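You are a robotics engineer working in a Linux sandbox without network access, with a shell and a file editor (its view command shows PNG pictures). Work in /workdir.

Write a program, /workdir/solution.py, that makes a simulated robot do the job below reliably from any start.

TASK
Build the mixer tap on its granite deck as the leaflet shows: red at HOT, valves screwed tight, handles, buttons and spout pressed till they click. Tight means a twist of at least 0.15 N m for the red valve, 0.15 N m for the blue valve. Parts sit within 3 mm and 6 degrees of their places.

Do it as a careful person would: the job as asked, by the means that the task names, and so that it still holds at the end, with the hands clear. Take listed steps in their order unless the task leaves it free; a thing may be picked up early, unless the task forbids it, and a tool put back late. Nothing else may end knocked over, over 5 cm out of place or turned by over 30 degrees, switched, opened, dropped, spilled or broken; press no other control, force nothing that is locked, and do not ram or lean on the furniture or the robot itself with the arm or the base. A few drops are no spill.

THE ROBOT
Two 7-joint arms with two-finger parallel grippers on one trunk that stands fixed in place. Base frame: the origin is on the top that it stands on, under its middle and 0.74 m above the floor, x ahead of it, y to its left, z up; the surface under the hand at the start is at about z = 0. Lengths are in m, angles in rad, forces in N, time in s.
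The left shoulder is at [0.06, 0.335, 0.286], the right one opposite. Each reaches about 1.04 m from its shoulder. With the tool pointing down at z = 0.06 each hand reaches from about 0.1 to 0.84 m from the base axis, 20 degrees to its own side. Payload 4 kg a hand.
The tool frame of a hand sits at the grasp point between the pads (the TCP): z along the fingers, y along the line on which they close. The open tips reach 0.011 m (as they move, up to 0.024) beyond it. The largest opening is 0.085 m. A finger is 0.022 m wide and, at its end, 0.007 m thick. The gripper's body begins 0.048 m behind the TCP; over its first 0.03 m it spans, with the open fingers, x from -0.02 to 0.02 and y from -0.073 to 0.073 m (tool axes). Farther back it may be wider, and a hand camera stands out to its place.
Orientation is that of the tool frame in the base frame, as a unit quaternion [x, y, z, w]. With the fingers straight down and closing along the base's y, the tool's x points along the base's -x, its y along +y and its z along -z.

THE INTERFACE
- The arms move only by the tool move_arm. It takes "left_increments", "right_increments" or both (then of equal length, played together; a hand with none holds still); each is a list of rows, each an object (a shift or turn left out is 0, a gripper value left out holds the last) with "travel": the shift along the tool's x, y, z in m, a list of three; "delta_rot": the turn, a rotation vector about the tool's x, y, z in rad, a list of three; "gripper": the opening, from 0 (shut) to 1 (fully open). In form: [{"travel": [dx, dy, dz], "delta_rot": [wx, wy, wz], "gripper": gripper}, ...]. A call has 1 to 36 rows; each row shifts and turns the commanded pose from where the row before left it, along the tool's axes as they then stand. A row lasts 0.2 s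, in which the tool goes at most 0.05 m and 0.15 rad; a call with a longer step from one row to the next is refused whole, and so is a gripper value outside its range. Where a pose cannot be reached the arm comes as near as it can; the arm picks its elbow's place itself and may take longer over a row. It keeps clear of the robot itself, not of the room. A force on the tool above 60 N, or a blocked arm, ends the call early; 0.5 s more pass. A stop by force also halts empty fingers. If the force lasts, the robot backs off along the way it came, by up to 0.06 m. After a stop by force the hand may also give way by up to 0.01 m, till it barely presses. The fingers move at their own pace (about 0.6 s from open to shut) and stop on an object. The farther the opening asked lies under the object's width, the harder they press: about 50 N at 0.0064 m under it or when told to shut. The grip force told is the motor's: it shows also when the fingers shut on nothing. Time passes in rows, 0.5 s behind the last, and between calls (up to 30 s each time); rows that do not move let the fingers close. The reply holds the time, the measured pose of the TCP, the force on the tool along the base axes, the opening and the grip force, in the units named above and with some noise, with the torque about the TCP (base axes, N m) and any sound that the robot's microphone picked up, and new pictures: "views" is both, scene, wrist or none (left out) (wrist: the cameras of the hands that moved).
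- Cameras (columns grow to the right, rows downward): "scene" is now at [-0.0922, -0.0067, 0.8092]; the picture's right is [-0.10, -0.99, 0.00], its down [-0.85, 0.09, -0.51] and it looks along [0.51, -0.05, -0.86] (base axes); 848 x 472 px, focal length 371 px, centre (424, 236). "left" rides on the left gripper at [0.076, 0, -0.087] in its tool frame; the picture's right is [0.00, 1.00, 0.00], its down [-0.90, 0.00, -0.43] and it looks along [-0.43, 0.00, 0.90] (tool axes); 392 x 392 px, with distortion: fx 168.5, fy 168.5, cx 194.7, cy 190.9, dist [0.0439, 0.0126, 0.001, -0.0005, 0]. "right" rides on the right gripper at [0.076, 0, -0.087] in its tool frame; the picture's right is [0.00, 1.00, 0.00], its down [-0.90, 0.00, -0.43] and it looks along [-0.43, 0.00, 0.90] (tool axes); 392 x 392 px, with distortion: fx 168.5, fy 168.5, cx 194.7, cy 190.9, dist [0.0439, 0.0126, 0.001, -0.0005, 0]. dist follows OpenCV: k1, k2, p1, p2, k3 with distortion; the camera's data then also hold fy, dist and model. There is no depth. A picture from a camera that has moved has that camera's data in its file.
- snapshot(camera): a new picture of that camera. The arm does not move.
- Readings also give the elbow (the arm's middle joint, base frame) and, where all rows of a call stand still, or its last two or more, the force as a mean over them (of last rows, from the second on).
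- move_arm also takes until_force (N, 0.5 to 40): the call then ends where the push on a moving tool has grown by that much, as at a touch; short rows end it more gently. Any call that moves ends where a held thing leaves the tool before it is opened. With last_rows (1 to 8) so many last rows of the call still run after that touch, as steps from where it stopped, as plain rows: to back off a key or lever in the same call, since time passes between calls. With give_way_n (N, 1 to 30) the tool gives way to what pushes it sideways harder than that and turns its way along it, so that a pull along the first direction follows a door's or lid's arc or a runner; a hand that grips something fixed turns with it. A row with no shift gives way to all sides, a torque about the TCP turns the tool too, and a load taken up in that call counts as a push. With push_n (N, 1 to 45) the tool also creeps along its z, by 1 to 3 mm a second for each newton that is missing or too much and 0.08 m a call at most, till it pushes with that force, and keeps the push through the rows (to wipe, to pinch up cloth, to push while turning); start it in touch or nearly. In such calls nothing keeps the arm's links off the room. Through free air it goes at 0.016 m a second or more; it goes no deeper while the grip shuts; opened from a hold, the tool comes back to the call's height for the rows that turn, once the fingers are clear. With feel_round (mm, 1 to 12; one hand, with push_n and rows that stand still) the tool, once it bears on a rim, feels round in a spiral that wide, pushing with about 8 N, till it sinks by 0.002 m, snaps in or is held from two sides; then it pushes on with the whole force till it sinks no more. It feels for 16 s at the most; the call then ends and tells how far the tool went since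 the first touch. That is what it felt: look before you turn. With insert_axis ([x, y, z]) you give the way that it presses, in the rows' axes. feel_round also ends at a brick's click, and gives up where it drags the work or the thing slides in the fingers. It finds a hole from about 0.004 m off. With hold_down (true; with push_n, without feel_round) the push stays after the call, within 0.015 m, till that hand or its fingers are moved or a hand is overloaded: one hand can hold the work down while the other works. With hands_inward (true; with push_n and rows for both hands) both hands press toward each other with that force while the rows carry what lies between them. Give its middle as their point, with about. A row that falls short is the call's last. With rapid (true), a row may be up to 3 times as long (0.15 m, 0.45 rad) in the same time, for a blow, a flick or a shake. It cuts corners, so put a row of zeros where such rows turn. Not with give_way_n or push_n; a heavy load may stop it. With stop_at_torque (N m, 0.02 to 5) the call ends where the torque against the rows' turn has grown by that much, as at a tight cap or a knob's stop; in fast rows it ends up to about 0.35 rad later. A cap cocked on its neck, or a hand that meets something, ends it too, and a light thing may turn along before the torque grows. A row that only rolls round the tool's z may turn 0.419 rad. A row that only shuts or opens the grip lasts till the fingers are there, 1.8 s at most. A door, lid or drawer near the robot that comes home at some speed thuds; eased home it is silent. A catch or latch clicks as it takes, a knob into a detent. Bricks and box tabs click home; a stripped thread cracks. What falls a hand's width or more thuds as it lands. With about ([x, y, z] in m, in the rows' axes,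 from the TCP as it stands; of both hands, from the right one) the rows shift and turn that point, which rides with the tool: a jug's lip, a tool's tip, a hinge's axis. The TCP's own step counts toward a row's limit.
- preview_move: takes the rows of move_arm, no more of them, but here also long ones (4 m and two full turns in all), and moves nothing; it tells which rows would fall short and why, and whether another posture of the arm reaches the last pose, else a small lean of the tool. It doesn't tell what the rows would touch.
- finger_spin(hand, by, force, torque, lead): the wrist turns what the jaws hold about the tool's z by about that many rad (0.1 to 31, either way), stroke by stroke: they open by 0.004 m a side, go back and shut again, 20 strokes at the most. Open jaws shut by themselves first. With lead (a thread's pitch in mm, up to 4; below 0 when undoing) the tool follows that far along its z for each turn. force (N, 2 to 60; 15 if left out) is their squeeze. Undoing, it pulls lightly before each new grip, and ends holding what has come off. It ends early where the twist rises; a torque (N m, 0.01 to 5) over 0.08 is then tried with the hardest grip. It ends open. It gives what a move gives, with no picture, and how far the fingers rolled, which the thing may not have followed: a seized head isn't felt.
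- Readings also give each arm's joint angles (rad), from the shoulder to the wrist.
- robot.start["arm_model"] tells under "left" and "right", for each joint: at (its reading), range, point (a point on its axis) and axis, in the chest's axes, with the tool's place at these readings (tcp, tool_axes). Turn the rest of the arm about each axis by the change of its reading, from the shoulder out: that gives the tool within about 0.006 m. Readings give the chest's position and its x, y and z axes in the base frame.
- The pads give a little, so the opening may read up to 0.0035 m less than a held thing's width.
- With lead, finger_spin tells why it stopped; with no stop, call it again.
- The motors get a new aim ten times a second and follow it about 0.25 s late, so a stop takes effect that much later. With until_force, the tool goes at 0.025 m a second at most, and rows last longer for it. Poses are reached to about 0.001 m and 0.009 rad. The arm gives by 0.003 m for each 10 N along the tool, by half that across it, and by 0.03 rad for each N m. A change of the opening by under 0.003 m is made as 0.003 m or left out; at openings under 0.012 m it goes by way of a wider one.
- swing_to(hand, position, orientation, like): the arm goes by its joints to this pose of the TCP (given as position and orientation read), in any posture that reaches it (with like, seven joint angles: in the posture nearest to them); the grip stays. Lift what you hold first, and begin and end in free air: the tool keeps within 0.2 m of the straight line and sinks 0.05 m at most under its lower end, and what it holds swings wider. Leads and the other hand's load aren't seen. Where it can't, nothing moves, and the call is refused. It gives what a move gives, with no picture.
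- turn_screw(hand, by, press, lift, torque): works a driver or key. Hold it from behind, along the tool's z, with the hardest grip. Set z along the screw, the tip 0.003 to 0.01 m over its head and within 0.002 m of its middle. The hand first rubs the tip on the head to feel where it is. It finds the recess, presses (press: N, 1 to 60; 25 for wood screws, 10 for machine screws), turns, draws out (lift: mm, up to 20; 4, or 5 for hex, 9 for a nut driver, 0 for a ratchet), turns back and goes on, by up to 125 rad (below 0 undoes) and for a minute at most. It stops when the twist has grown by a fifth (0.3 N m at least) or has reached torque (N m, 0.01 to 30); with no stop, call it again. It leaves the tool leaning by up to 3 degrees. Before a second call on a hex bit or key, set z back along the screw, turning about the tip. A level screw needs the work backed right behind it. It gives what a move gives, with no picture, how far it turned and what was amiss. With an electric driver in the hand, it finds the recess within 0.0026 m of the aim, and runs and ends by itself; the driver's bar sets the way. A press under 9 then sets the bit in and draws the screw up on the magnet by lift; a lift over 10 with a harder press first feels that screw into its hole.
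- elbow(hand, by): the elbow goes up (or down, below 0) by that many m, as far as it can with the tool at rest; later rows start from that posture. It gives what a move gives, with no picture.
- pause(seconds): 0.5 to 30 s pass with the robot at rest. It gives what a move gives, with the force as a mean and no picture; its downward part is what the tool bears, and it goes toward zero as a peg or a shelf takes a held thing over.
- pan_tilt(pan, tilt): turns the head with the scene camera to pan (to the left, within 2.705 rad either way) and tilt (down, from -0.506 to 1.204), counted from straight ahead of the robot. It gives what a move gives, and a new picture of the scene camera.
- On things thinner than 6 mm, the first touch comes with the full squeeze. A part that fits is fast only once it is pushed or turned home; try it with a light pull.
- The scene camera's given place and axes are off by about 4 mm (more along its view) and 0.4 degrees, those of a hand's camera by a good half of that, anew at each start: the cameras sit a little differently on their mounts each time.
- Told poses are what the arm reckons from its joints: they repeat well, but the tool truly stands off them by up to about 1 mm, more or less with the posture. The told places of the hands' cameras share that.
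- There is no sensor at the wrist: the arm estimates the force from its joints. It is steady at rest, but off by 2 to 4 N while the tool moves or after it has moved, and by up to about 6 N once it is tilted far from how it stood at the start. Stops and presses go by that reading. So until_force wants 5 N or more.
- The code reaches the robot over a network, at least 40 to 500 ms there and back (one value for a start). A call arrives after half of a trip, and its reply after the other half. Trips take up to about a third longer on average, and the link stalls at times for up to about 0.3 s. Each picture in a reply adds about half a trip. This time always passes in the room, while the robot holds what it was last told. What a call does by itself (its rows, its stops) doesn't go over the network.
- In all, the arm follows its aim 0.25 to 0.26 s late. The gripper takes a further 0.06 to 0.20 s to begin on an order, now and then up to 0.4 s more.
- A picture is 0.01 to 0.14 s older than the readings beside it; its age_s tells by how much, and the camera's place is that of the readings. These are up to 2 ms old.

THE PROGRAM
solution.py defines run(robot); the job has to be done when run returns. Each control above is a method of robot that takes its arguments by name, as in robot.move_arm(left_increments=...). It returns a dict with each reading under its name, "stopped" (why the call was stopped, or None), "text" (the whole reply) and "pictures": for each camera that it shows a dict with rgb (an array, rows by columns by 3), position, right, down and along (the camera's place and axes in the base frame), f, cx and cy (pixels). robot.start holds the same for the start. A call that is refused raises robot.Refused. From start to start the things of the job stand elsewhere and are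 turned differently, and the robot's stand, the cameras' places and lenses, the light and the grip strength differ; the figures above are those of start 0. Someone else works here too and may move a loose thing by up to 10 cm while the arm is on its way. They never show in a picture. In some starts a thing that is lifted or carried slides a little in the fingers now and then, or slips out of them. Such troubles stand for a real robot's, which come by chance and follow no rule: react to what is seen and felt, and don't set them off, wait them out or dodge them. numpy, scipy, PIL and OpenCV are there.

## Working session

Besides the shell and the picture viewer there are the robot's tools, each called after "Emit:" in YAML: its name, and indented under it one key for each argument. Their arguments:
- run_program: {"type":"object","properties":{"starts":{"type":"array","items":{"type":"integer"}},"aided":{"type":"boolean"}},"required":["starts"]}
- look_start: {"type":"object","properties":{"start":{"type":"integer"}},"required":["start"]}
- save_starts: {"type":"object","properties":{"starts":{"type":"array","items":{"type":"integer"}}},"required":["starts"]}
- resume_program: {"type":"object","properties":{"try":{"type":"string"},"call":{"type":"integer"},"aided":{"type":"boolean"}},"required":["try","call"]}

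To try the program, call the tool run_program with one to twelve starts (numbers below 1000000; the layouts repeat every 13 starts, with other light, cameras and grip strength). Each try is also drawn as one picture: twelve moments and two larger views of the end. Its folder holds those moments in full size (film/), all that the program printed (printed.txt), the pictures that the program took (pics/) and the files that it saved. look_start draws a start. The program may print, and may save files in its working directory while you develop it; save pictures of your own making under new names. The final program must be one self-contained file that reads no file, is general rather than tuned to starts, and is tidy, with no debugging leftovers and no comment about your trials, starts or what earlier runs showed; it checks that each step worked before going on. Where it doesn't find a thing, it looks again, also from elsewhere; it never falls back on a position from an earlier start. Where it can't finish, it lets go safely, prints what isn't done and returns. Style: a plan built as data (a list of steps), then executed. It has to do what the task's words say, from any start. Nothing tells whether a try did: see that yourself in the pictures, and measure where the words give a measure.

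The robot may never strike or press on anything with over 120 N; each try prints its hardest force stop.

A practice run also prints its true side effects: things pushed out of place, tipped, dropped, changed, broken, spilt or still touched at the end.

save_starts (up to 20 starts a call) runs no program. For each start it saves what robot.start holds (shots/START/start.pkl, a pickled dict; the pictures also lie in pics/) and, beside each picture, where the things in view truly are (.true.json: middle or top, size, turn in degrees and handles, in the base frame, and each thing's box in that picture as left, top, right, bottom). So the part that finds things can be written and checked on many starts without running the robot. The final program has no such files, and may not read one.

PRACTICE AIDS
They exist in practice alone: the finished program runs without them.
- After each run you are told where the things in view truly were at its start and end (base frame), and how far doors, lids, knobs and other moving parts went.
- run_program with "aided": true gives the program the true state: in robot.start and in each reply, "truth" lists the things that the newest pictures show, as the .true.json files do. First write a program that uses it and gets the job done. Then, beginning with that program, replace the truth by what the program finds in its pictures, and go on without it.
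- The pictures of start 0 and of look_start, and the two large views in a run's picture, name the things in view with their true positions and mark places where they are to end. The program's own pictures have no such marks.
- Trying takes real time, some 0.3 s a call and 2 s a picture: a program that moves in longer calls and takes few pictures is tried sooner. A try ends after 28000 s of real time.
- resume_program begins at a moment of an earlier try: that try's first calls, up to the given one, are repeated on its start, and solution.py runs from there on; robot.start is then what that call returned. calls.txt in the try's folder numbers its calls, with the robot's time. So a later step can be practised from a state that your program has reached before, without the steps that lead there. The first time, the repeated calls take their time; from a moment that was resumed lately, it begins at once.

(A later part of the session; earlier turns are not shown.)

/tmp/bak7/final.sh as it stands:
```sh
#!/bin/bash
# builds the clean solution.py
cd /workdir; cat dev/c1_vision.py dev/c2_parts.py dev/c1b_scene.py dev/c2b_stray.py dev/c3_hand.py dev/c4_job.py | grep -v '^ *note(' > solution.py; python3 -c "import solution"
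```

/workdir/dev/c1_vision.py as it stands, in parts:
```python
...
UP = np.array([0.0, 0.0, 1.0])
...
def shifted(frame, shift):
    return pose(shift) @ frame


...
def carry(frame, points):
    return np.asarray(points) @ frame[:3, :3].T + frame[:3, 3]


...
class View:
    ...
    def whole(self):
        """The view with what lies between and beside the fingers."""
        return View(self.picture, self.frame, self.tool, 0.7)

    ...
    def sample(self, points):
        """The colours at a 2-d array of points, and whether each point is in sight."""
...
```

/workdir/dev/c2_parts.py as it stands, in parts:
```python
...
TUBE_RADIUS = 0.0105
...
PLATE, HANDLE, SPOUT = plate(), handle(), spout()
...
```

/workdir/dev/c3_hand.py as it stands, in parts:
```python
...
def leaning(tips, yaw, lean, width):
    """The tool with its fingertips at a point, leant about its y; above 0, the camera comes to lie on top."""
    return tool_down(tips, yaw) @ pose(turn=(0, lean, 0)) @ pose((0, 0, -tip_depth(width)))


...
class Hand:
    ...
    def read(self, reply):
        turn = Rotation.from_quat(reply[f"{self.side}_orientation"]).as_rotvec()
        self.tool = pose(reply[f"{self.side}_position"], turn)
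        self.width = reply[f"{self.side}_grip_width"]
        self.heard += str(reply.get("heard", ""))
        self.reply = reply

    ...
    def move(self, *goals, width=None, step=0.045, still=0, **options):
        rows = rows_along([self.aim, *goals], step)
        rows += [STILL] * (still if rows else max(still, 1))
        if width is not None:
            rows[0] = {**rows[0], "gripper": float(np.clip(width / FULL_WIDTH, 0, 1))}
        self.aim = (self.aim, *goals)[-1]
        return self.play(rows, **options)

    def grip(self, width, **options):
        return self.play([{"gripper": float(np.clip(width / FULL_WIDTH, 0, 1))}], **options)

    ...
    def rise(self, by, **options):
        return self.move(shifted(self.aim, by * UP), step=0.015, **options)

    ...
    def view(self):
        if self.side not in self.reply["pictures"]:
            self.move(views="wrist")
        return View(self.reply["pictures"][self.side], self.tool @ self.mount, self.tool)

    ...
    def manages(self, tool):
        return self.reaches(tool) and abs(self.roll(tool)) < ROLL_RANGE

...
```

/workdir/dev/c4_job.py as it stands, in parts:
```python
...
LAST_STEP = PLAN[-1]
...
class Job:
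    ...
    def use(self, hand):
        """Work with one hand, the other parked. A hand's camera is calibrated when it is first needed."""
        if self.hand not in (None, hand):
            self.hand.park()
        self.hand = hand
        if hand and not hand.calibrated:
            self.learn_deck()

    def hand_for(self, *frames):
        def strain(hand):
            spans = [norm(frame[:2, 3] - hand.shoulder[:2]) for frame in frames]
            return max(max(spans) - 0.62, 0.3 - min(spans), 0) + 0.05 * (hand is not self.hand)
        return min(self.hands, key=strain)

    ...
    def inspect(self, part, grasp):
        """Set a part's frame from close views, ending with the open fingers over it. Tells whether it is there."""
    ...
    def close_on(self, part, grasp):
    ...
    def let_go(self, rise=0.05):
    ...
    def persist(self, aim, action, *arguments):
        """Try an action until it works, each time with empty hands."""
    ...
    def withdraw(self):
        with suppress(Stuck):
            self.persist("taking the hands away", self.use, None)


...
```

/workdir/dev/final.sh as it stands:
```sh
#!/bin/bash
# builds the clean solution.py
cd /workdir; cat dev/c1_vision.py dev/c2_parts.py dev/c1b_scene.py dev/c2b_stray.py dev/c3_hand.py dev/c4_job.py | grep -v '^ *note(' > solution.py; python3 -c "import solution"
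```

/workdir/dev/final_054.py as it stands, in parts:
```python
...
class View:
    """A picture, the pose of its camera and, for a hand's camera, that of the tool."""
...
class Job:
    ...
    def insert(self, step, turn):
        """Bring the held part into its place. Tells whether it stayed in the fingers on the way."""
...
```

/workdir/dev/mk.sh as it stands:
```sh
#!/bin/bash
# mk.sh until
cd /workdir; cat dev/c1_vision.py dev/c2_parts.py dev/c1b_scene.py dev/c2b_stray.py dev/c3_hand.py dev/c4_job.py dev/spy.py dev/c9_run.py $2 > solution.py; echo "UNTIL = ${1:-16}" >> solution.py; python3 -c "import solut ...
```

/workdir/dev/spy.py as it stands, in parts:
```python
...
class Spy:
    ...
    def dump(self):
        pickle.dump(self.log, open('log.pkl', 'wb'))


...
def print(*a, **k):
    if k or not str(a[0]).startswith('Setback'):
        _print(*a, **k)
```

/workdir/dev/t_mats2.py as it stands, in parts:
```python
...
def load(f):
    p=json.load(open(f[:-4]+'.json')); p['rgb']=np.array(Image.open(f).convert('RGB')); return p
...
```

```bash
cd /workdir && ls runs/055_start132/pics; for r in 054_start127 054_start129 054_start130 054_start131 054_start133; do ls runs/$r/pics | grep png | tail -n 7 | tr '\n' ' '; echo; done; sed -n 628,684p solution.py; grep -n "class Tube" -A40 solution.py; grep -n "^def fit_edges" -A50 solution.py;  grep -n "^class View" -A75 solution.py
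```

```text
473_left.json
473_left.png
474_scene.json
474_scene.png
503_left.png 505_left.png 506_left.png 511_left.png 514_right.png 519_left.png 528_left.png 
467_left.png 469_left.png 470_left.png 475_left.png 479_right.png 483_left.png 493_left.png 
468_left.png 470_left.png 471_left.png 476_left.png 480_right.png 485_left.png 495_left.png 
438_left.png 440_left.png 441_left.png 447_left.png 452_right.png 456_left.png 464_left.png 
441_left.png 443_left.png 444_left.png 450_left.png 453_right.png 457_left.png 465_left.png 
    for point, score in peaks(*ring_scores(views, area, half, kind.rings), 6):
        frame = upright(point, yaw_of(area))
        if kind.marks:
            frame, marked = best_turn(views, frame, kind.marks, 2 * np.pi / kind.symmetry)
            score = (score + 2 * marked) / 2.2
        if kind.tint is None or hue(views, frame, kind) > 0:
            yield Part(kind, frame, score)


def spout_near(views, frame):
    """The pose that fits the views best among those close to that of a standing spout."""
    crests = grid(upright(frame[:3, 3] + ARCH_RADIUS * heading(yaw_of(frame))), 0.008, 0.008, 0.002).reshape(-1, 3)
    frames = np.array([upright(crest - ARCH_RADIUS * heading(yaw), yaw) @ SPOUT_LEAN
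                       for crest in crests for yaw in yaw_of(frame) + np.linspace(-0.16, 0.16, 9)])
    return frames[edge_scores(views, frames, SPOUT.marks, 0.002).argmax()]


def shows_flange(views, feet):
    """Whether all views show chrome at the flange of a spout on each foot. This tells its stem from its outlet."""
    points = feet[:, None] + grid(pose(0.029 * UP), 0.016, 0.016, 0.004).reshape(-1, 3)
    return np.all([np.mean(cold + ~seen, 1) > 0.12 for cold, _, seen in (off_brown(view, points) for view in views)], 0)


def spout_guesses(views, area, half):
    """Tries the spout's outline, turned all ways, wherever in the area its flange may be."""
    views = [view.whole() for view in views]
    feet = grid(area, *half, 0.004).reshape(-1, 3)
    feet = feet[shows_flange(views, feet)]
    outline = Tube(np.vstack([SPOUT.marks.points[1:16:2], SPOUT.marks.points[19::4]]), TUBE_RADIUS)
    guesses = []
    for yaw in np.radians(np.arange(0, 360, 6)) if len(feet) else ():
        frames = np.tile(upright((0, 0, 0), yaw) @ SPOUT_LEAN, (len(feet), 1, 1))
        frames[:, :3, 3] = feet
        guesses += [(score, foot, yaw) for foot, score in peaks(feet, edge_scores(views, frames, outline, 0.004), 3)]
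    for _, foot, yaw in sorted(guesses, key=lambda guess: -guess[0])[:12]:
        frame = fit_edges(views, spout_near(views, upright(foot, yaw)), SPOUT.edges, SPOUT_SPREAD).frame
        if shows_flange(views, frame[None, :3, 3])[0]:
            yield Part(SPOUT, frame, 1.3 * edge_scores(views, frame[None], SPOUT.marks, 0.0015)[0])


def brassy(view, points):
    colours, seen = view.sample(points)
    return seen * ramp((colours[..., 1] - colours[..., 2]) / (colours.sum(2) + 15), 0.1, 0.22)


def find_spigot(view, frame):
    """The foot of a spout that hangs at about `frame`, from a side view of its brass spigot; None if not seen."""
    points = grid(frame @ pose((0, 0, 0.0065), (np.pi / 2, 0, 0)), 0.045, 0.035, 0.001)
    brass = brassy(view, points)
    middle, _ = next(peaks(points, blur(cv2.blur(brass, (17, 19)) - cv2.blur(brass, (25, 27)), 1), 1))
    guess = shifted(frame, middle - carry(frame, (0, 0, 0.0065)))
    fit = fit_edges([view], guess, [SPIGOT], (0.003, 0, 0, 0, 0, 0))
    return fit.frame[:3, 3] if fit.support > 0.5 else None


def guess_parts(views, area, half, kinds, levels=(None,)):
    """Parts that may stand in an area: as they are laid out, or with their feet at the given levels."""
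179:class Tube:
180-    """Points on the middle line of a tube; its two outlines are what is seen."""
181-    points: np.ndarray
182-    radius: float
183-    tint: np.ndarray = None
184-
185-    def seen_from(self, eye):
186-        along = unit(np.gradient(self.points, axis=0))
187-        side = np.cross(along, eye - self.points)
188-        lift = self.radius / norm(side, axis=-1, keepdims=True)
189-        side = unit(side)
190-        toward, side = np.cross(side, along) * lift, side * np.sqrt(np.maximum(1 - lift ** 2, 0))
191-        across = np.concatenate([toward + side, toward - side], -2)
192-        return np.vstack([self.points] * 2) + self.radius * across, across, across
193-
194-
195-class Gleam(Tube):
196-    """A chrome tube that lies level in its x-z plane. Its flanks mirror the bench, so the band between them is seen."""
197-
198-    def seen_from(self, eye):
199-        up = np.sign(eye * (0, 1, 0))
200-        side = np.cross(unit(np.gradient(self.points, axis=0)), up)
201-        sight = eye - self.points
202-        slant = np.arctan2(*(np.sum(sight * way, -1, keepdims=True) for way in (side, up)))
203-        rims = [np.cos(slant / 2 + turn) * up + np.sin(slant / 2 + turn) * side for turn in (np.pi / 4, -np.pi / 4)]
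204-        across = np.cos(slant) * side - np.sin(slant) * up
205-        across = np.concatenate([across, -across], -2)
206-        return np.vstack([self.points] * 2) + self.radius * np.concatenate(rims, -2), across, across
207-
208-
209-@dataclass
210-class Balls:
211-    middles: np.ndarray
212-    radius: float
213-    tint = None
214-
215-    def seen_from(self, eye):
216-        sight = unit(eye.ravel() - self.middles)
217-        side = unit(np.cross(sight, UP))
218-        across = np.vstack([x * side + y * np.cross(sight, side) for x, y, _ in heading(np.arange(16) * np.pi / 8)])
219-        return np.tile(self.middles, (16, 1)) + self.radius * across, across, across
282:def fit_edges(views, frame, edges, spread, reaches=(0.002, 0.0012, 0.0008)):
283-    """Move `frame` so that the edges lie on those in the views.
284-
285-    `spread` is how far off it may be: x, y, z and the turns about them, in its own axes.
286-    """
287-    spread = np.maximum(np.asarray(spread, float), 1e-7)
288-    spread = np.concatenate([spread, np.full(len(edges), 2e-4)])  # blur makes each edge seem to swell
289-    state = np.zeros(len(spread))
290-    for reach in reaches:
291-        for _ in range(2):
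292-            current = frame @ pose(state[:3], state[3:6])
293-            slopes, gaps, total = [np.zeros((0, len(spread)))], [np.zeros(0)], 0
294-            for view in views:
295-                for index, edge in enumerate(edges):
296-                    gap, slope, in_sight = measure_edge(view, current, edge, reach)
297-                    total += in_sight
298-                    swell = np.zeros((len(gap), len(edges)))
299-                    swell[:, index] = 1
300-                    slopes.append(np.hstack([slope, swell]))
301-                    gaps.append(gap - state[6 + index])
302-            slope, gap = np.vstack(slopes), np.concatenate(gaps)
303-            change = np.zeros(len(spread))
304-            for scale in (reach, reach / 2, 3e-4, 2.5e-4, 2.5e-4):
305-                weight = 1 / (1 + ((gap - slope @ change) / scale) ** 2) / 6e-4 ** 2
306-                normal = slope.T @ (slope * weight[:, None]) + np.diag(spread ** -2)
307-                change = np.linalg.solve(normal, slope.T @ (gap * weight) - state / spread ** 2)
308-            state += change
309-    support = np.sum(abs(gap - slope @ change) < 4e-4) / max(total, 30)
310-    return Fit(frame @ pose(state[:3], state[3:6]), support, np.sqrt(np.diag(inverse(normal)))[:6])
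311-
312-
313-def ring_scores(views, frame, half, edges, step=0.00075):
314-    """Places on the x-y plane of `frame`, and how well level edges fit the views there (up to 1)."""
315-    scores = 0
316-    for edge in edges:
317-        points = grid(shifted(frame, edge.points[0, 2] * UP), *half, step)
318-        fields, sights = zip(*(edge_field(view, points, edge.tint) for view in views))
319-        field = np.sum(fields, 0) / np.maximum(np.sum(sights, 0), min(len(views), 1.5))
320-        cells = np.round(edge.points[:, :2] / step).astype(int)
321-        size = abs(cells).max()
322-        kernel = np.zeros((2 * size + 1, 2 * size + 1), complex)
323-        np.add.at(kernel, tuple((size - cells).T), (edge.across @ (1, -1j, 0)) ** (2 if edge.tint is None else 1))
324-        scores = scores + fftconvolve(field, kernel, "same").real / len(cells) / len(edges)
325-    return grid(frame, *half, step), scores
326-
327-
328-def edge_scores(views, frames, edge, slack):
329-    """For each of a stack of frames: how clearly the views show an edge there, within `slack` (up to 1)."""
330-    turns, places = frames[:, :3, :3], frames[:, None, :3, 3]
331-    total = count = 0
332-    for view in views:
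98:class View:
99-    """A picture, the pose of its camera and, for a hand's camera, that of the tool."""
100-
101-    def __init__(self, picture, frame, tool=None, clear_below=CLEAR_BELOW):
102-        self.picture, self.frame, self.tool, self.clear_below = picture, frame, tool, clear_below
103-        self.eye = frame[:3, 3]
104-        self.rgb = np.asarray(picture["rgb"], np.float32)
105-
106-    def with_mount(self, mount):
107-        return View(self.picture, self.tool @ mount, self.tool)
108-
109-    def moved(self, change):
110-        return View(self.picture, change @ self.frame, change @ self.tool)
111-
112-    def whole(self):
113-        """The view with what lies between and beside the fingers."""
114-        return View(self.picture, self.frame, self.tool, 0.7)
115-
116-    def project(self, points):
117-        lens = self.picture
118-        local = (points - self.eye) @ self.frame[:3, :3]
119-        depth = np.maximum(local[..., 2], 1e-3)
120-        x, y = local[..., 0] / depth, local[..., 1] / depth
121-        k1, k2, p1, p2, k3 = lens.get("dist", np.zeros(5))
122-        r2 = np.minimum(x * x + y * y, 4.0)
123-        gain = 1 + r2 * (k1 + r2 * (k2 + r2 * k3))
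124-        across = x * gain + 2 * p1 * x * y + p2 * (r2 + 2 * x * x)
125-        down = y * gain + p1 * (r2 + 2 * y * y) + 2 * p2 * x * y
126-        return np.stack([lens["f"] * across + lens["cx"], lens.get("fy", lens["f"]) * down + lens["cy"]], -1)
127-
128-    def sample(self, points):
129-        """The colours at a 2-d array of points, and whether each point is in sight."""
130-        pixels = self.project(points).astype(np.float32)
131-        column, row = pixels[..., 0], pixels[..., 1]
132-        rows, columns = self.rgb.shape[:2]
133-        if self.tool is not None:
134-            rows = min(rows, self.picture["cy"] + self.clear_below * self.picture["f"])
135-        seen = (column > 2) & (column < columns - 3) & (row > 2) & (row < rows - 3)
136-        return cv2.remap(self.rgb, column, row, cv2.INTER_CUBIC, borderMode=cv2.BORDER_REPLICATE), seen
137-
138-
139-def grid(frame, half_x, half_y, step):
140-    """Points on the x-y plane of a frame; rows run along x."""
141-    xs, ys = (step * np.arange(-round(half / step), round(half / step) + 1) for half in (half_x, half_y))
142-    x, y = np.meshgrid(xs, ys, indexing="ij")
143-    return carry(frame, np.stack([x, y, 0 * x], -1))
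144-
145-
146-def blur(image, sigma):
147-    return cv2.GaussianBlur(image, (0, 0), sigma)
148-
149-
150-def ramp(values, low, high):
151-    return np.clip((values - low) / (high - low), 0, 1).astype(np.float32)
152-
153-
154-# ----------------------------------------------------------------------------------------------
155-# Fitting a shape's edges to pictures
156-# ----------------------------------------------------------------------------------------------
157-
158-@dataclass
159-class Edge:
160-    """Points of an edge in the part's frame and the way across it.
161-
162-    Where a wall of height `wall` hangs under the edge and faces the camera, the wall's foot is what is seen.
163-    `tint` is the mix of colours that rises across the edge; without it any change of colour counts.
164-    """
165-    points: np.ndarray
166-    across: np.ndarray
167-    tint: np.ndarray = None
168-    wall: float = 0.0
169-
170-    def seen_from(self, eye):
171-        """The points, the way across, and the normals of the planes of sight through the edge."""
172-        facing = np.sum(self.across * (eye - self.points), -1, keepdims=True) > 0
173-        points = self.points - facing * self.wall * UP
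```

```bash
cd /workdir && python3 - <<'E'
from PIL import Image, ImageDraw
names=["054_start132/pics/466_left","055_start132/pics/473_left","054_start127/pics/506_left","054_start127/pics/511_left","054_start127/pics/514_right",
"054_start129/pics/470_left","054_start129/pics/475_left","054_start130/pics/476_left","054_start131/pics/447_left","054_start133/pics/450_left"]
W=392
im=Image.new('RGB',(W*5,W*2))
for i,n in enumerate(names):
    p=Image.open(f'runs/{n}.png').convert('RGB').resize((W,W))
    ImageDraw.Draw(p).text((3,3),n,fill='yellow')
    im.paste(p,((i%5)*W,(i//5)*W))
im.save('/tmp/m132b.png')
E
grep -n "^RACKS" -B1 -A3 solution.py; grep -n "^def lifted_clear" -B22 -A8 solution.py; sed -n 328,345p solution.py
```

```text
1036-STILL = {"travel": [0, 0, 0]}
1037:RACKS = (0, 0, 0.03, 2.0)  # a column that takes in the bench, the mats and the racks on them
1038-
1039-
1040-def tip_depth(width):
1051-    """Discs that cover the hand from below, in its tool frame: x, y, z, radius."""
1052-    tip, side = tip_depth(width), width / 2
1053-    finger = [(x, side + 0.0035, tip, 0.004) for x in (-0.007, 0.007)]
1054-    finger += [(x, side + 0.006, tip - 0.015, 0.006) for x in (-0.005, 0.005)]
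1055-    finger += [(0, side + 0.013, tip - 0.032, 0.013), (0, 0.035 + side / 2, -0.02, 0.015),
1056-               (0, 0.047 + side / 4, -0.04, 0.016)]
1057-    body = [(0, 0, -0.048, 0.025), (0, 0, -0.078, 0.046), (0.085, 0, -0.08, 0.02), (0.04, 0, -0.13, 0.06),
1058-            (0, 0, -0.19, 0.05), (0, 0, -0.25, 0.06), (0, 0, -0.31, 0.06)]
1059-    return np.vstack([finger, np.multiply(finger, (1, -1, 1, 1)), body])
1060-
1061-
1062-def gaps(tool, outline, columns):
1063-    """How far each disc of an outline lies beside, and how far over, each upright column."""
1064-    discs = carry_columns(tool, outline)[:, None]
1065-    beside = norm(discs[..., :2] - columns[:, :2], axis=2) - discs[..., 3] - columns[:, 3]
1066-    return beside, discs[..., 2] - discs[..., 3] * np.sin(tilt_of(tool)) - columns[:, 2]
1067-
1068-
1069-def clearance(tool, outline, columns):
1070-    return np.maximum(*gaps(tool, outline, columns)).min()
1071-
1072-
1073:def lifted_clear(tool, outline, columns, margin=0.012):
1074-    beside, over = gaps(tool, outline, columns)
1075-    return shifted(tool, np.max(margin - over, where=beside < margin, initial=0) * UP)
1076-
1077-
1078-def between(start, goal, share):
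1079-    change = inverse(start) @ goal
1080-    return start @ pose(change[:3, 3] * share, turn_of(change) * share)
1081-
def edge_scores(views, frames, edge, slack):
    """For each of a stack of frames: how clearly the views show an edge there, within `slack` (up to 1)."""
    turns, places = frames[:, :3, :3], frames[:, None, :3, 3]
    total = count = 0
    for view in views:
        eyes = (view.eye - places) @ turns
        points, across, _ = edge.seen_from(eyes)
        along = unit(np.cross(across, eyes - points))
        around = [(points + slack * way) @ turns.transpose(0, 2, 1) + places
                  for way in (across, along, -across, -along)]
        colours, seen = map(np.array, zip(*map(view.sample, around)))
        shades, seen = np.sqrt(np.maximum(colours, 0)), seen.all(0)
        over, beside = np.mean((shades[:2] - shades[2:]) ** 2, -1)
        total += np.sum(seen * (over - beside) / (over + beside + 0.3), 1)
        count += seen.sum(1)
    return total / np.maximum(count, min(len(views), 2) * seen.shape[1])
```

View /tmp/m132b.png

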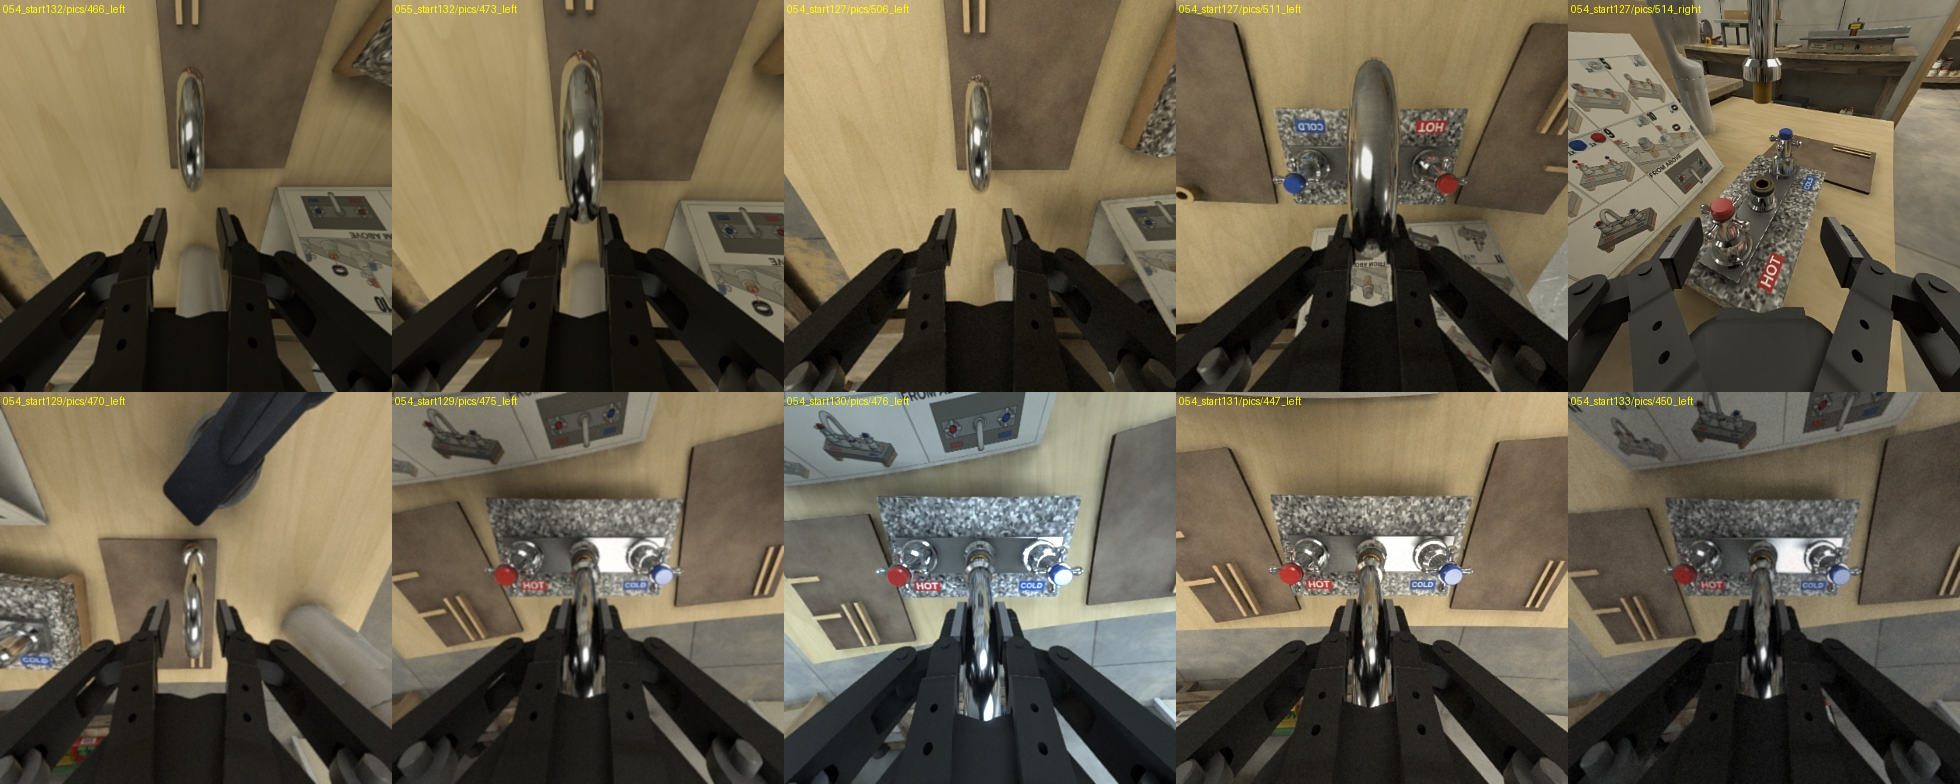

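```bash
cd /workdir && cat dev/c9_run.py | head -n 40; sed -n 1598,1722p solution.py; python3 - <<'E'
import re
p='dev/c2_parts.py'
s=open(p).read()
new='''def left_behind(before, after, frame):
    """How far a spout at `frame` has stayed behind a hand that has risen between two views of its camera."""
    band = carry(frame, SPOUT.marks.points[:, None] + np.outer(np.linspace(-0.8, 0.8, 11), (0, TUBE_RADIUS, 0)))
    was, seen = before.whole().sample(band)
    risen = after.eye - before.eye

    def likeness(share):
        now, still_seen = after.whole().sample(band + (1 - share) * risen)
        return np.corrcoef(*(colours[seen & still_seen].ravel() for colours in (was, now)))[0, 1]

    return max(np.linspace(0, 1, 11), key=likeness) * risen[2]


def guess_parts('''
for p in ('dev/c2_parts.py','dev/c1b_scene.py','dev/c2b_stray.py'):
    s=open(p).read()
    if 'def guess_parts(' in s:
        open(p,'w').write(s.replace('def guess_parts(',new,1)); print('in',p)
E
cat > dev/x11.py <<'E'

def run(robot):
    import pickle
    job = Job(robot)
    job.persist("finding the deck and the parts", job.prepare)
    out = []
    part = next(p for p in job.loose if p.kind is SPOUT)
    step = LAST_STEP
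    for yaw in (0, np.pi):
        try:
            grasp = leaning((0, 0, SPOUT.tips), yaw, 0, SPOUT.width)
            job.use(job.hand_for(part.frame))
            hand = job.hand
            if not hand.manages(part.frame @ grasp):
                print("can't", yaw); continue
            print("inspect", job.inspect(part, grasp))
            job.close_on(part, grasp)
            before = hand.view()
            at = hand.aim
            hand.rise(0.03)
            after = hand.view()
            print(yaw, "normal", left_behind(before, after, part.frame))
            out.append((yaw, 0, before, after, part.frame))
            hand.move(at, step=0.004, until_force=8)
            for slide in (0.014, 0.027):
                hand.grip(0.036)
                hand.move(shifted(at, slide * UP), step=0.01)
                hand.grip(0)
                hand.move(shifted(at, 0.03 * UP), step=0.01)
                after = hand.view()
                print(yaw, slide, hand.width, left_behind(before, after, part.frame))
                out.append((yaw, slide, before, after, part.frame))
                hand.move(shifted(at, slide * UP), step=0.004, until_force=8)
            job.let_go()
            job.loose.append(part)
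        except Setback as e:
            print("setback", e)
    pickle.dump([(y, s, (b.picture, b.frame, b.tool), (a.picture, a.frame, a.tool), f) for y, s, b, a, f in out], open("pairs.pkl", "wb"))
    job.withdraw()
    raise SystemExit("test only")
E
dev/mk.sh 16 dev/x11.py
```

```text
def note(*a):
    SPY.note(*a)


def mm(x):
    return np.round(np.asarray(x) * 1000, 1)


def show(frame):
    return f"{mm(frame[:3, 3])} r{mm(turn_of(frame))}"


def truth_note(job, kind, frame):
    T = [t for t in SPY.last.get('truth') or [] if t['name'].endswith(kind.name)]
    if not T:
        return ''
    mid = carry(frame, (0.042 if kind is SPOUT else 0, 0, kind.height / 2))
    t = min(T, key=lambda t: norm(np.array(t['centre']) - mid))
    return f"TRUE {mm((np.array(t['centre']) - mid) @ frame[:3, :3])} yaw {round(np.degrees(wrap(np.radians(t['yaw'] - 90) - yaw_of(frame), np.pi / 2)))} tilt {t['tilt']}"


NAMES = {k: v for k, v in globals().items() if isinstance(v, Kind)}
NAMES.update({f'step{i}': s for i, s in enumerate(PLAN)})


class Saver(pickle.Pickler):
    def persistent_id(self, o):
        if isinstance(o, Spy):
            return 'robot'
        if isinstance(o, dict) and 'pictures' in o and 'text' in o:
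            return 'reply'
        if isinstance(o, (Kind, Step)):
            return next(k for k, v in NAMES.items() if v is o)
        if isinstance(o, (Job, Hand, Part, Load)) and False:
            return None


def flat(job):
    def prepare(self):
        for hand in self.hands:
            hand.park()
        self.first_view, deck, self.mats = self.overview()
        if self.speckle is None:
            self.deck = deck
        self.loose = []
        guesses = [part for mat in self.mats
                   for part in guess_parts(self.survey(mat), mat, SURVEY_HALF, self.missing())]
        self.loose = choose_parts(guesses, self.missing(), [])
        self.stands = [(*part.frame[:2, 3], 0.031, 0.02) for part in self.loose if part.kind is SPOUT]
        self.first_columns = self.columns()

    def study(self, kind, spot, centred=False):
        """A part near a spot on the bench or the deck, from close views all round; None if there is none."""
        if self.from_robot(spot) < 0.1:
            return None
        self.use(self.hand_for(pose(spot), self.deck))
        outline, columns, views = hand_outline(FULL_WIDTH), self.columns(), []
        height = 0.21 if kind is SPOUT else max(kind.height, 0.03) + 0.04
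        for yaws in self.hand.bearing(spot) + np.add.outer((-2.0, -0.7, 0.7, 2.0), (0, 0.4, -0.4)):
            tools = [lifted_clear(tool_down(spot - 0.02 * heading(yaw) + height * UP, yaw), outline, columns)
                     for yaw in yaws]
            tools.sort(key=lambda tool: hidden(carry(tool, self.hand.mount[:3, 3]), spot + [0.03 * UP], columns)[0])
            with suppress(Setback):
                views.append(self.look_from(*tools).whole())
        stubs = carry(self.deck, [(0, y, z) for y in SOCKETS.values() for z in (0.012, 0.024, 0.036)])
        taken = np.vstack([stubs, *(part.middle for part in self.known())])
        if len(views) < 2:
            return None
        part = find_fallen_spout(views, spot) if kind is SPOUT else find_resting(views, spot, kind, taken)
        clear = BODIES[kind].clear
        if part is None or part.score < 0.7 * clear:
            return None
        centre = self.ground(carry(part.frame, 0.015 * UP) if kind is SPOUT else part.middle)
        if not centred and norm((centre - spot)[:2]) > 0.03:
            return self.study(kind, centre, True) or (part if part.score > 1.3 * clear else None)
        return part if part.score > clear else None

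    def search_area(self, kind, area):
        """A part that stands or lies in an area of the bench, or on the deck; None if there is none."""
        on_deck = area[2, 3] > MAT_TOP
        if kind is SPOUT:
            views = self.survey(area, 0.22 + area[2, 3])
            levels = [self.deck[2, 3] + LAST_STEP.seat + LAST_STEP.proud if on_deck else None]
            standing = first(choose_parts(guess_parts(views, area, SURVEY_HALF, [kind], levels), [kind], []))
            spots = brass_spots(views, area, np.add(SURVEY_HALF, 0.03))
            return standing or first(self.study(kind, self.ground(spot)) for spot in spots)
        if kind is PLATE:
            views = [view.whole() for view in self.survey(area, 0.22 + area[2, 3])]
            level = guess_parts(views, area, SURVEY_HALF, [kind], (area[2, 3],) if on_deck else (None, MAT_TOP, 0.0))
            return find_slanted_plate(views, area) or first(choose_parts(level, [kind], self.known()))
        views = self.survey(area)
        levels = np.add(self.deck[2, 3], (0, PLATE.height)) if on_deck else (None, MAT_TOP, 0.0)
        standing = choose_parts(guess_parts(views, area, SURVEY_HALF, [kind], levels), [kind], self.known())
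        if on_deck:
            spots = list(carry(self.deck, [(x, y, 0) for x in (-0.045, 0.045) for y in SOCKETS.values()]))
        else:
            spots = odd_spots(views, area, SURVEY_HALF, self.columns(), min(kind.width, 0.03))
        spots = [self.ground(part.middle) for part in standing] + spots
        return first(self.study(kind, spot) for spot in spots)

    def ground(self, point):
        """The point of the deck or the bench under a point."""
        over_deck = (abs(carry(inverse(self.deck), point)[:2]) < DECK_HALF).all()
        return np.append(point[:2], self.deck[2, 3] * over_deck)

    def likely_spots(self, kind):
        """Where a missing part was last, where the head sees something new, and the parts that may hide it."""
        trail = [self.ground(point) for point in self.trails[kind]]
        yield from trail
        spots = new_spots(self.first_view, self.head_view(), np.vstack([self.first_columns, self.columns()]))
        for group, count in ((spots, 4), ([self.ground(part.middle) for part in self.loose], 2)):
            yield from sorted(group, key=lambda spot: norm(spot - (trail or [0])[0]))[:count]

    def sightings(self, kind):
        """What is seen of a missing part at each place that is looked at, from where it was last outward."""
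        if kind not in (PLATE, SPOUT):
            yield from (self.study(kind, spot) for spot in self.likely_spots(kind))
        beside_deck = [raised_to(self.deck @ upright((x, y, 0), np.pi / 2 * bool(x)), 0)
                       for x, y in ((0, -0.2), (0, 0.2), (-0.15, 0), (0.17, 0))]
        beside_mats = [mat @ pose((0, y, 0)) for mat in self.mats for y in (-0.15, 0.15)]
        areas = self.mats + [self.deck] + beside_deck + beside_mats
        if self.trails[kind]:
            last = self.ground(self.trails[kind][0])
            areas.sort(key=lambda area: norm(area[:2, 3] - last[:2]))
            if not last[2] or kind in (PLATE, SPOUT):
                areas.insert(0, upright(last, yaw_of(self.deck)))
        for area in areas + [area @ upright((0, 0, 0), 0.6) for area in areas[:5]]:
            with suppress(Setback):
                yield self.search_area(kind, area)

    def search(self, kind):
        """A missing part. What has been taken for it, and then failed a close look three times, is passed over."""
        doubtful = None
        for part in filter(None, self.sightings(kind)):
            if sum(norm(part.middle - point) < 0.015 for point in self.mistaken) < 3:
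                return part
            doubtful = part
        if doubtful is None:
            raise Stuck(f"the {kind.name}: it is not found")
        self.mistaken = []
        return doubtful

    def recover(self, kind):
        """Find a missing part. If it stands level, it is set on the level that it has to be on."""
        part = self.search(kind)
        part.refound = True
        if kind not in (PLATE, SPOUT) and tilt_of(part.frame) < LEVEL_WITHIN:
            level = min((0, MAT_TOP, kind.stored), key=lambda level: abs(level - part.frame[2, 3]))
            part.frame = upright(part.frame[:3, 3], yaw_of(part.frame if kind.marks else self.deck))
            if abs(level - part.frame[2, 3]) < 0.003:
                part.frame[2, 3] = level
        self.loose.append(part)

    def ready(self, part):
        """Whether a part can be taken straight to its place."""
        if part.kind in (PLATE, SPOUT):
            return part.kind is PLATE or tilt_of(part.frame) < LEVEL_WITHIN
        return tilt_of(part.frame) < LEVEL_WITHIN and part.frame[2, 3] < self.deck[2, 3] / 2

    def cramped(self, part):
        """Whether a small part has come to stand where the fingers have no room to come down on its middle."""
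        kind, others = part.kind, self.columns(but=part)
        if not part.refound or kind in (PLATE, SPOUT):
in dev/c2_parts.py
```

Emit:
run_program:
  starts: [132,129]
  aided: true

```text
start 132: the program crashed; ended at 12 s after 5 calls; force stops 0; side effects: none; picture: runs/056_start132/film.png
truly, at the start (base frame, m): granite tap deck middle [0.459, 0.005, 0.062], turned 69.0 degrees; cover plate middle [0.445, -0.397, 0.022], turned 173.0 degrees; flat rosette middle [0.572, -0.28, 0.014], turned 83.0 degrees; bell shroud middle [0.565, 0.217, 0.024], turned 90.0 degrees; spline sleeve middle [0.565, 0.285, 0.017], turned 90.0 degrees; flat rosette middle [0.498, -0.271, 0.014], turned 83.0 degrees; bell shroud middle [0.495, 0.217, 0.024], turned 90.0 degrees; spline sleeve middle [0.505, 0.285, 0.017], turned 90.0 degrees; tall spout collar middle [0.415, -0.272, 0.024], turned 83.0 degrees; spout bush middle [0.341, -0.298, 0.014], turned 83.0 degrees; red valve middle [0.493, -0.337, 0.04], turned 83.0 degrees; cross handle middle [0.42, 0.225, 0.026], turned 90.0 degrees; red button middle [0.505, 0.35, 0.018], turned 90.0 degrees; blue valve middle [0.562, -0.346, 0.04], turned 83.0 degrees; cross handle middle [0.34, 0.225, 0.026], turned 90.0 degrees; blue button middle [0.562, 0.35, 0.018], turned 90.0 degrees
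truly, at the end (base frame, m): granite tap deck middle [0.459, 0.005, 0.062], turned 69.0 degrees; cover plate middle [0.445, -0.397, 0.022], turned 173.0 degrees; flat rosette middle [0.572, -0.28, 0.014], turned 83.0 degrees; bell shroud middle [0.565, 0.217, 0.024], turned 90.0 degrees; spline sleeve middle [0.565, 0.285, 0.017], turned 90.0 degrees; flat rosette middle [0.498, -0.271, 0.014], turned 83.0 degrees; bell shroud middle [0.495, 0.217, 0.024], turned 90.0 degrees; spline sleeve middle [0.505, 0.285, 0.017], turned 90.0 degrees; tall spout collar middle [0.415, -0.272, 0.024], turned 83.0 degrees; spout bush middle [0.341, -0.298, 0.014], turned 83.0 degrees; red valve middle [0.493, -0.337, 0.04], turned 83.0 degrees; cross handle middle [0.42, 0.225, 0.026], turned 90.0 degrees; red button middle [0.505, 0.35, 0.018], turned 90.0 degrees; blue valve middle [0.562, -0.346, 0.04], turned 83.0 degrees; cross handle middle [0.34, 0.225, 0.026], turned 90.0 degrees; blue button middle [0.562, 0.35, 0.018], turned 90.0 degrees
Traceback (most recent call last):
  File "solution.py", line 2416, in run
    job.persist("finding the deck and the parts", job.prepare)
    ~~~~~~~~~~~^^^^^^^^^^^^^^^^^^^^^^^^^^^^^^^^^^^^^^^^^^^^^^^
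  File "solution.py", line 2211, in persist
    return action(*arguments)
  File "solution.py", line 1618, in prepare
    self.first_view, deck, self.mats = self.overview()
                                       ~~~~~~~~~~~~~^^
  File "solution.py", line 1465, in overview
    deck = find_deck(view)
  File "solution.py", line 766, in find_deck
    note("deck score", round(float(score), 2))
    ~~~~^^^^^^^^^^^^^^^^^^^^^^^^^^^^^^^^^^^^^^
  File "solution.py", line 2305, in note
    SPY.note(*a)
    ^^^
NameError: name 'SPY' is not defined. Did you mean: 'Spy'?

start 129: the program crashed; ended at 11 s after 5 calls; force stops 0; side effects: none; picture: runs/056_start129/film.png
truly, at the start (base frame, m): granite tap deck middle [0.427, -0.119, 0.062], turned 126.0 degrees; cover plate middle [0.721, -0.336, 0.022], turned -131.0 degrees; flat rosette middle [0.696, -0.165, 0.014], turned 139.0 degrees; bell shroud middle [0.373, 0.136, 0.024], turned 135.0 degrees; spline sleeve middle [0.325, 0.184, 0.017], turned 135.0 degrees; flat rosette middle [0.647, -0.221, 0.014], turned 139.0 degrees; bell shroud middle [0.323, 0.087, 0.024], turned 135.0 degrees; spline sleeve middle [0.282, 0.142, 0.017], turned 135.0 degrees; tall spout collar middle [0.601, -0.29, 0.024], turned 139.0 degrees; spout bush middle [0.581, -0.366, 0.014], turned 139.0 degrees; red valve middle [0.698, -0.263, 0.04], turned 139.0 degrees; cross handle middle [0.264, 0.04, 0.026], turned 135.0 degrees; red button middle [0.237, 0.189, 0.018], turned 135.0 degrees; blue valve middle [0.744, -0.21, 0.04], turned 139.0 degrees; cross handle middle [0.207, -0.016, 0.026], turned 135.0 degrees; blue button middle [0.277, 0.229, 0.018], turned 135.0 degrees
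truly, at the end (base frame, m): granite tap deck middle [0.427, -0.119, 0.062], turned 126.0 degrees; cover plate middle [0.721, -0.336, 0.022], turned -131.0 degrees; flat rosette middle [0.696, -0.165, 0.014], turned 139.0 degrees; bell shroud middle [0.373, 0.136, 0.024], turned 135.0 degrees; spline sleeve middle [0.325, 0.184, 0.017], turned 135.0 degrees; flat rosette middle [0.647, -0.221, 0.014], turned 139.0 degrees; bell shroud middle [0.323, 0.087, 0.024], turned 135.0 degrees; spline sleeve middle [0.282, 0.142, 0.017], turned 135.0 degrees; tall spout collar middle [0.601, -0.29, 0.024], turned 139.0 degrees; spout bush middle [0.581, -0.366, 0.014], turned 139.0 degrees; red valve middle [0.698, -0.263, 0.04], turned 139.0 degrees; cross handle middle [0.264, 0.04, 0.026], turned 135.0 degrees; red button middle [0.237, 0.189, 0.018], turned 135.0 degrees; blue valve middle [0.744, -0.21, 0.04], turned 139.0 degrees; cross handle middle [0.207, -0.016, 0.026], turned 135.0 degrees; blue button middle [0.277, 0.229, 0.018], turned 135.0 degrees
Traceback (most recent call last):
  File "solution.py", line 2416, in run
    job.persist("finding the deck and the parts", job.prepare)
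    ~~~~~~~~~~~^^^^^^^^^^^^^^^^^^^^^^^^^^^^^^^^^^^^^^^^^^^^^^^
  File "solution.py", line 2211, in persist
    return action(*arguments)
  File "solution.py", line 1618, in prepare
    self.first_view, deck, self.mats = self.overview()
                                       ~~~~~~~~~~~~~^^
  File "solution.py", line 1465, in overview
    deck = find_deck(view)
  File "solution.py", line 766, in find_deck
    note("deck score", round(float(score), 2))
    ~~~~^^^^^^^^^^^^^^^^^^^^^^^^^^^^^^^^^^^^^^
  File "solution.py", line 2305, in note
    SPY.note(*a)
    ^^^
NameError: name 'SPY' is not defined. Did you mean: 'Spy'?
```

```bash
cd /workdir && cp dev/final_054.py solution.py; ls -t runs | head -n 3
```

```text
056_start132
056_start129
055_start132
```

```bash
cd /workdir && dev/final.sh && cat dev/x11.py >> solution.py && python3 -c "import solution"
```

```text
(no output)
```

Emit:
run_program:
  starts: [132,129]
  aided: true

```text
start 132: the program crashed; ended at 167 s after 91 calls; force stops 0; side effects: none; picture: runs/057_start132/film.png
truly, at the start (base frame, m): granite tap deck middle [0.459, 0.005, 0.062], turned 69.0 degrees; cover plate middle [0.445, -0.397, 0.022], turned 173.0 degrees; flat rosette middle [0.572, -0.28, 0.014], turned 83.0 degrees; bell shroud middle [0.565, 0.217, 0.024], turned 90.0 degrees; spline sleeve middle [0.565, 0.285, 0.017], turned 90.0 degrees; flat rosette middle [0.498, -0.271, 0.014], turned 83.0 degrees; bell shroud middle [0.495, 0.217, 0.024], turned 90.0 degrees; spline sleeve middle [0.505, 0.285, 0.017], turned 90.0 degrees; tall spout collar middle [0.415, -0.272, 0.024], turned 83.0 degrees; spout bush middle [0.341, -0.298, 0.014], turned 83.0 degrees; red valve middle [0.493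, -0.337, 0.04], turned 83.0 degrees; cross handle middle [0.42, 0.225, 0.026], turned 90.0 degrees; red button middle [0.505, 0.35, 0.018], turned 90.0 degrees; blue valve middle [0.562, -0.346, 0.04], turned 83.0 degrees; cross handle middle [0.34, 0.225, 0.026], turned 90.0 degrees; blue button middle [0.562, 0.35, 0.018], turned 90.0 degrees
truly, at the end (base frame, m): granite tap deck middle [0.459, 0.005, 0.062], turned 69.0 degrees; cover plate middle [0.445, -0.397, 0.022], turned 173.0 degrees; flat rosette middle [0.572, -0.28, 0.014], turned 83.0 degrees; bell shroud middle [0.565, 0.217, 0.024], turned 90.0 degrees; flat rosette middle [0.498, -0.271, 0.014], turned 83.0 degrees; bell shroud middle [0.495, 0.217, 0.024], turned 90.0 degrees; spline sleeve middle [0.505, 0.285, 0.017], turned 90.0 degrees; tall spout collar middle [0.415, -0.272, 0.024], turned 83.0 degrees; spout bush middle [0.341, -0.298, 0.014], turned 83.0 degrees; red valve middle [0.493, -0.337, 0.04], turned 83.0 degrees; cross handle middle [0.42, 0.225, 0.026], turned 90.0 degrees; red button middle [0.505, 0.35, 0.018], turned 90.0 degrees; blue valve middle [0.562, -0.346, 0.04], turned 83.0 degrees; cross handle middle [0.34, 0.225, 0.026], turned 90.0 degrees; blue button middle [0.562, 0.35, 0.018], turned 90.0 degrees; swan neck spout middle [0.371, 0.344, 0.091], turned 90.0 degrees
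can't 0
inspect True
3.141592653589793 normal 0.0
3.141592653589793 0.014 0.0209 0.014486729950011157
3.141592653589793 0.027 0.0209 0.022538767920017834
test only

start 129: the program crashed; ended at 140 s after 67 calls; force stops 0; side effects: none; picture: runs/057_start129/film.png
truly, at the start (base frame, m): granite tap deck middle [0.427, -0.119, 0.062], turned 126.0 degrees; cover plate middle [0.721, -0.336, 0.022], turned -131.0 degrees; flat rosette middle [0.696, -0.165, 0.014], turned 139.0 degrees; bell shroud middle [0.373, 0.136, 0.024], turned 135.0 degrees; spline sleeve middle [0.325, 0.184, 0.017], turned 135.0 degrees; flat rosette middle [0.647, -0.221, 0.014], turned 139.0 degrees; bell shroud middle [0.323, 0.087, 0.024], turned 135.0 degrees; spline sleeve middle [0.282, 0.142, 0.017], turned 135.0 degrees; tall spout collar middle [0.601, -0.29, 0.024], turned 139.0 degrees; spout bush middle [0.581, -0.366, 0.014], turned 139.0 degrees; red valve middle [0.698, -0.263, 0.04], turned 139.0 degrees; cross handle middle [0.264, 0.04, 0.026], turned 135.0 degrees; red button middle [0.237, 0.189, 0.018], turned 135.0 degrees; blue valve middle [0.744, -0.21, 0.04], turned 139.0 degrees; cross handle middle [0.207, -0.016, 0.026], turned 135.0 degrees; blue button middle [0.277, 0.229, 0.018], turned 135.0 degrees
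truly, at the end (base frame, m): granite tap deck middle [0.427, -0.119, 0.062], turned 126.0 degrees; cover plate middle [0.721, -0.336, 0.022], turned -131.0 degrees; flat rosette middle [0.696, -0.165, 0.014], turned 139.0 degrees; bell shroud middle [0.373, 0.135, 0.024], turned 135.0 degrees; spline sleeve middle [0.325, 0.183, 0.017], turned 135.0 degrees; flat rosette middle [0.647, -0.221, 0.014], turned 139.0 degrees; bell shroud middle [0.324, 0.086, 0.024], turned 135.0 degrees; spline sleeve middle [0.283, 0.141, 0.017], turned 135.0 degrees; tall spout collar middle [0.601, -0.29, 0.024], turned 139.0 degrees; spout bush middle [0.581, -0.366, 0.014], turned 139.0 degrees; red valve middle [0.698, -0.263, 0.04], turned 139.0 degrees; cross handle middle [0.265, 0.038, 0.026], turned 135.0 degrees; red button middle [0.237, 0.187, 0.018], turned 135.0 degrees; blue valve middle [0.744, -0.21, 0.04], turned 139.0 degrees; cross handle middle [0.209, -0.018, 0.026], turned 135.0 degrees; blue button middle [0.277, 0.227, 0.018], turned 135.0 degrees
can't 0
inspect True
3.141592653589793 normal 0.0
3.141592653589793 0.014 0.0208 0.023839999999999997
3.141592653589793 0.027 0.0208 0.01354962662786044
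test only
```

```bash
cd /workdir && cp dev/final_054.py solution.py; ls -t runs | head -n 3
```

```text
057_start132
057_start129
056_start132
```

```bash
cd /workdir && dev/final.sh && cp solution.py /tmp/sol_new.py && cp dev/final_054.py solution.py && cat > dev/t_lb.py <<'E'
import sys, pickle, glob, numpy as np
sys.path.insert(0,'/tmp')
from sol_new import *
from PIL import Image
ims=[]
for f in sorted(glob.glob('/workdir/runs/05[7-9]*/**/pairs.pkl', recursive=True)):
    row=[]
    for yaw, s, b, a, frame in pickle.load(open(f,'rb')):
        before, after = View(*b), View(*a)
        band = carry(frame, SPOUT.marks.points[:, None] + np.outer(np.linspace(-0.8, 0.8, 11), (0, TUBE_RADIUS, 0)))
        was, seen = before.whole().sample(band)
        risen = after.eye - before.eye
        def likeness(share):
            now, still_seen = after.whole().sample(band + (1 - share) * risen)
            return np.corrcoef(*(colours[seen & still_seen].ravel() for colours in (was, now)))[0, 1]
        print(f.split('/')[3], round(yaw,1), s, seen.sum(), np.round([likeness(x) for x in np.linspace(0,1,11)],2))
        if s==0: row.append(before.rgb)
        row.append(after.rgb)
    for i in range(0,len(row),4): ims.append(np.hstack(row[i:i+4]))
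Image.fromarray(np.vstack(ims).astype('uint8')).save('/tmp/pairs.png')
E
python3 dev/t_lb.py
```

```text
057_start129 3.1 0 572 [0.99 0.96 0.9  0.89 0.86 0.82 0.77 0.75 0.72 0.68 0.65]
057_start129 3.1 0.014 572 [0.64 0.7  0.74 0.77 0.81 0.82 0.8  0.81 0.82 0.78 0.73]
057_start129 3.1 0.027 572 [0.44 0.44 0.45 0.46 0.5  0.52 0.51 0.5  0.51 0.51 0.49]
057_start132 3.1 0 572 [0.99 0.96 0.92 0.88 0.83 0.77 0.72 0.67 0.61 0.55 0.53]
057_start132 3.1 0.014 572 [0.54 0.67 0.75 0.81 0.84 0.85 0.84 0.84 0.83 0.81 0.77]
057_start132 3.1 0.027 572 [0.08 0.14 0.19 0.27 0.37 0.48 0.54 0.55 0.56 0.54 0.52]
```

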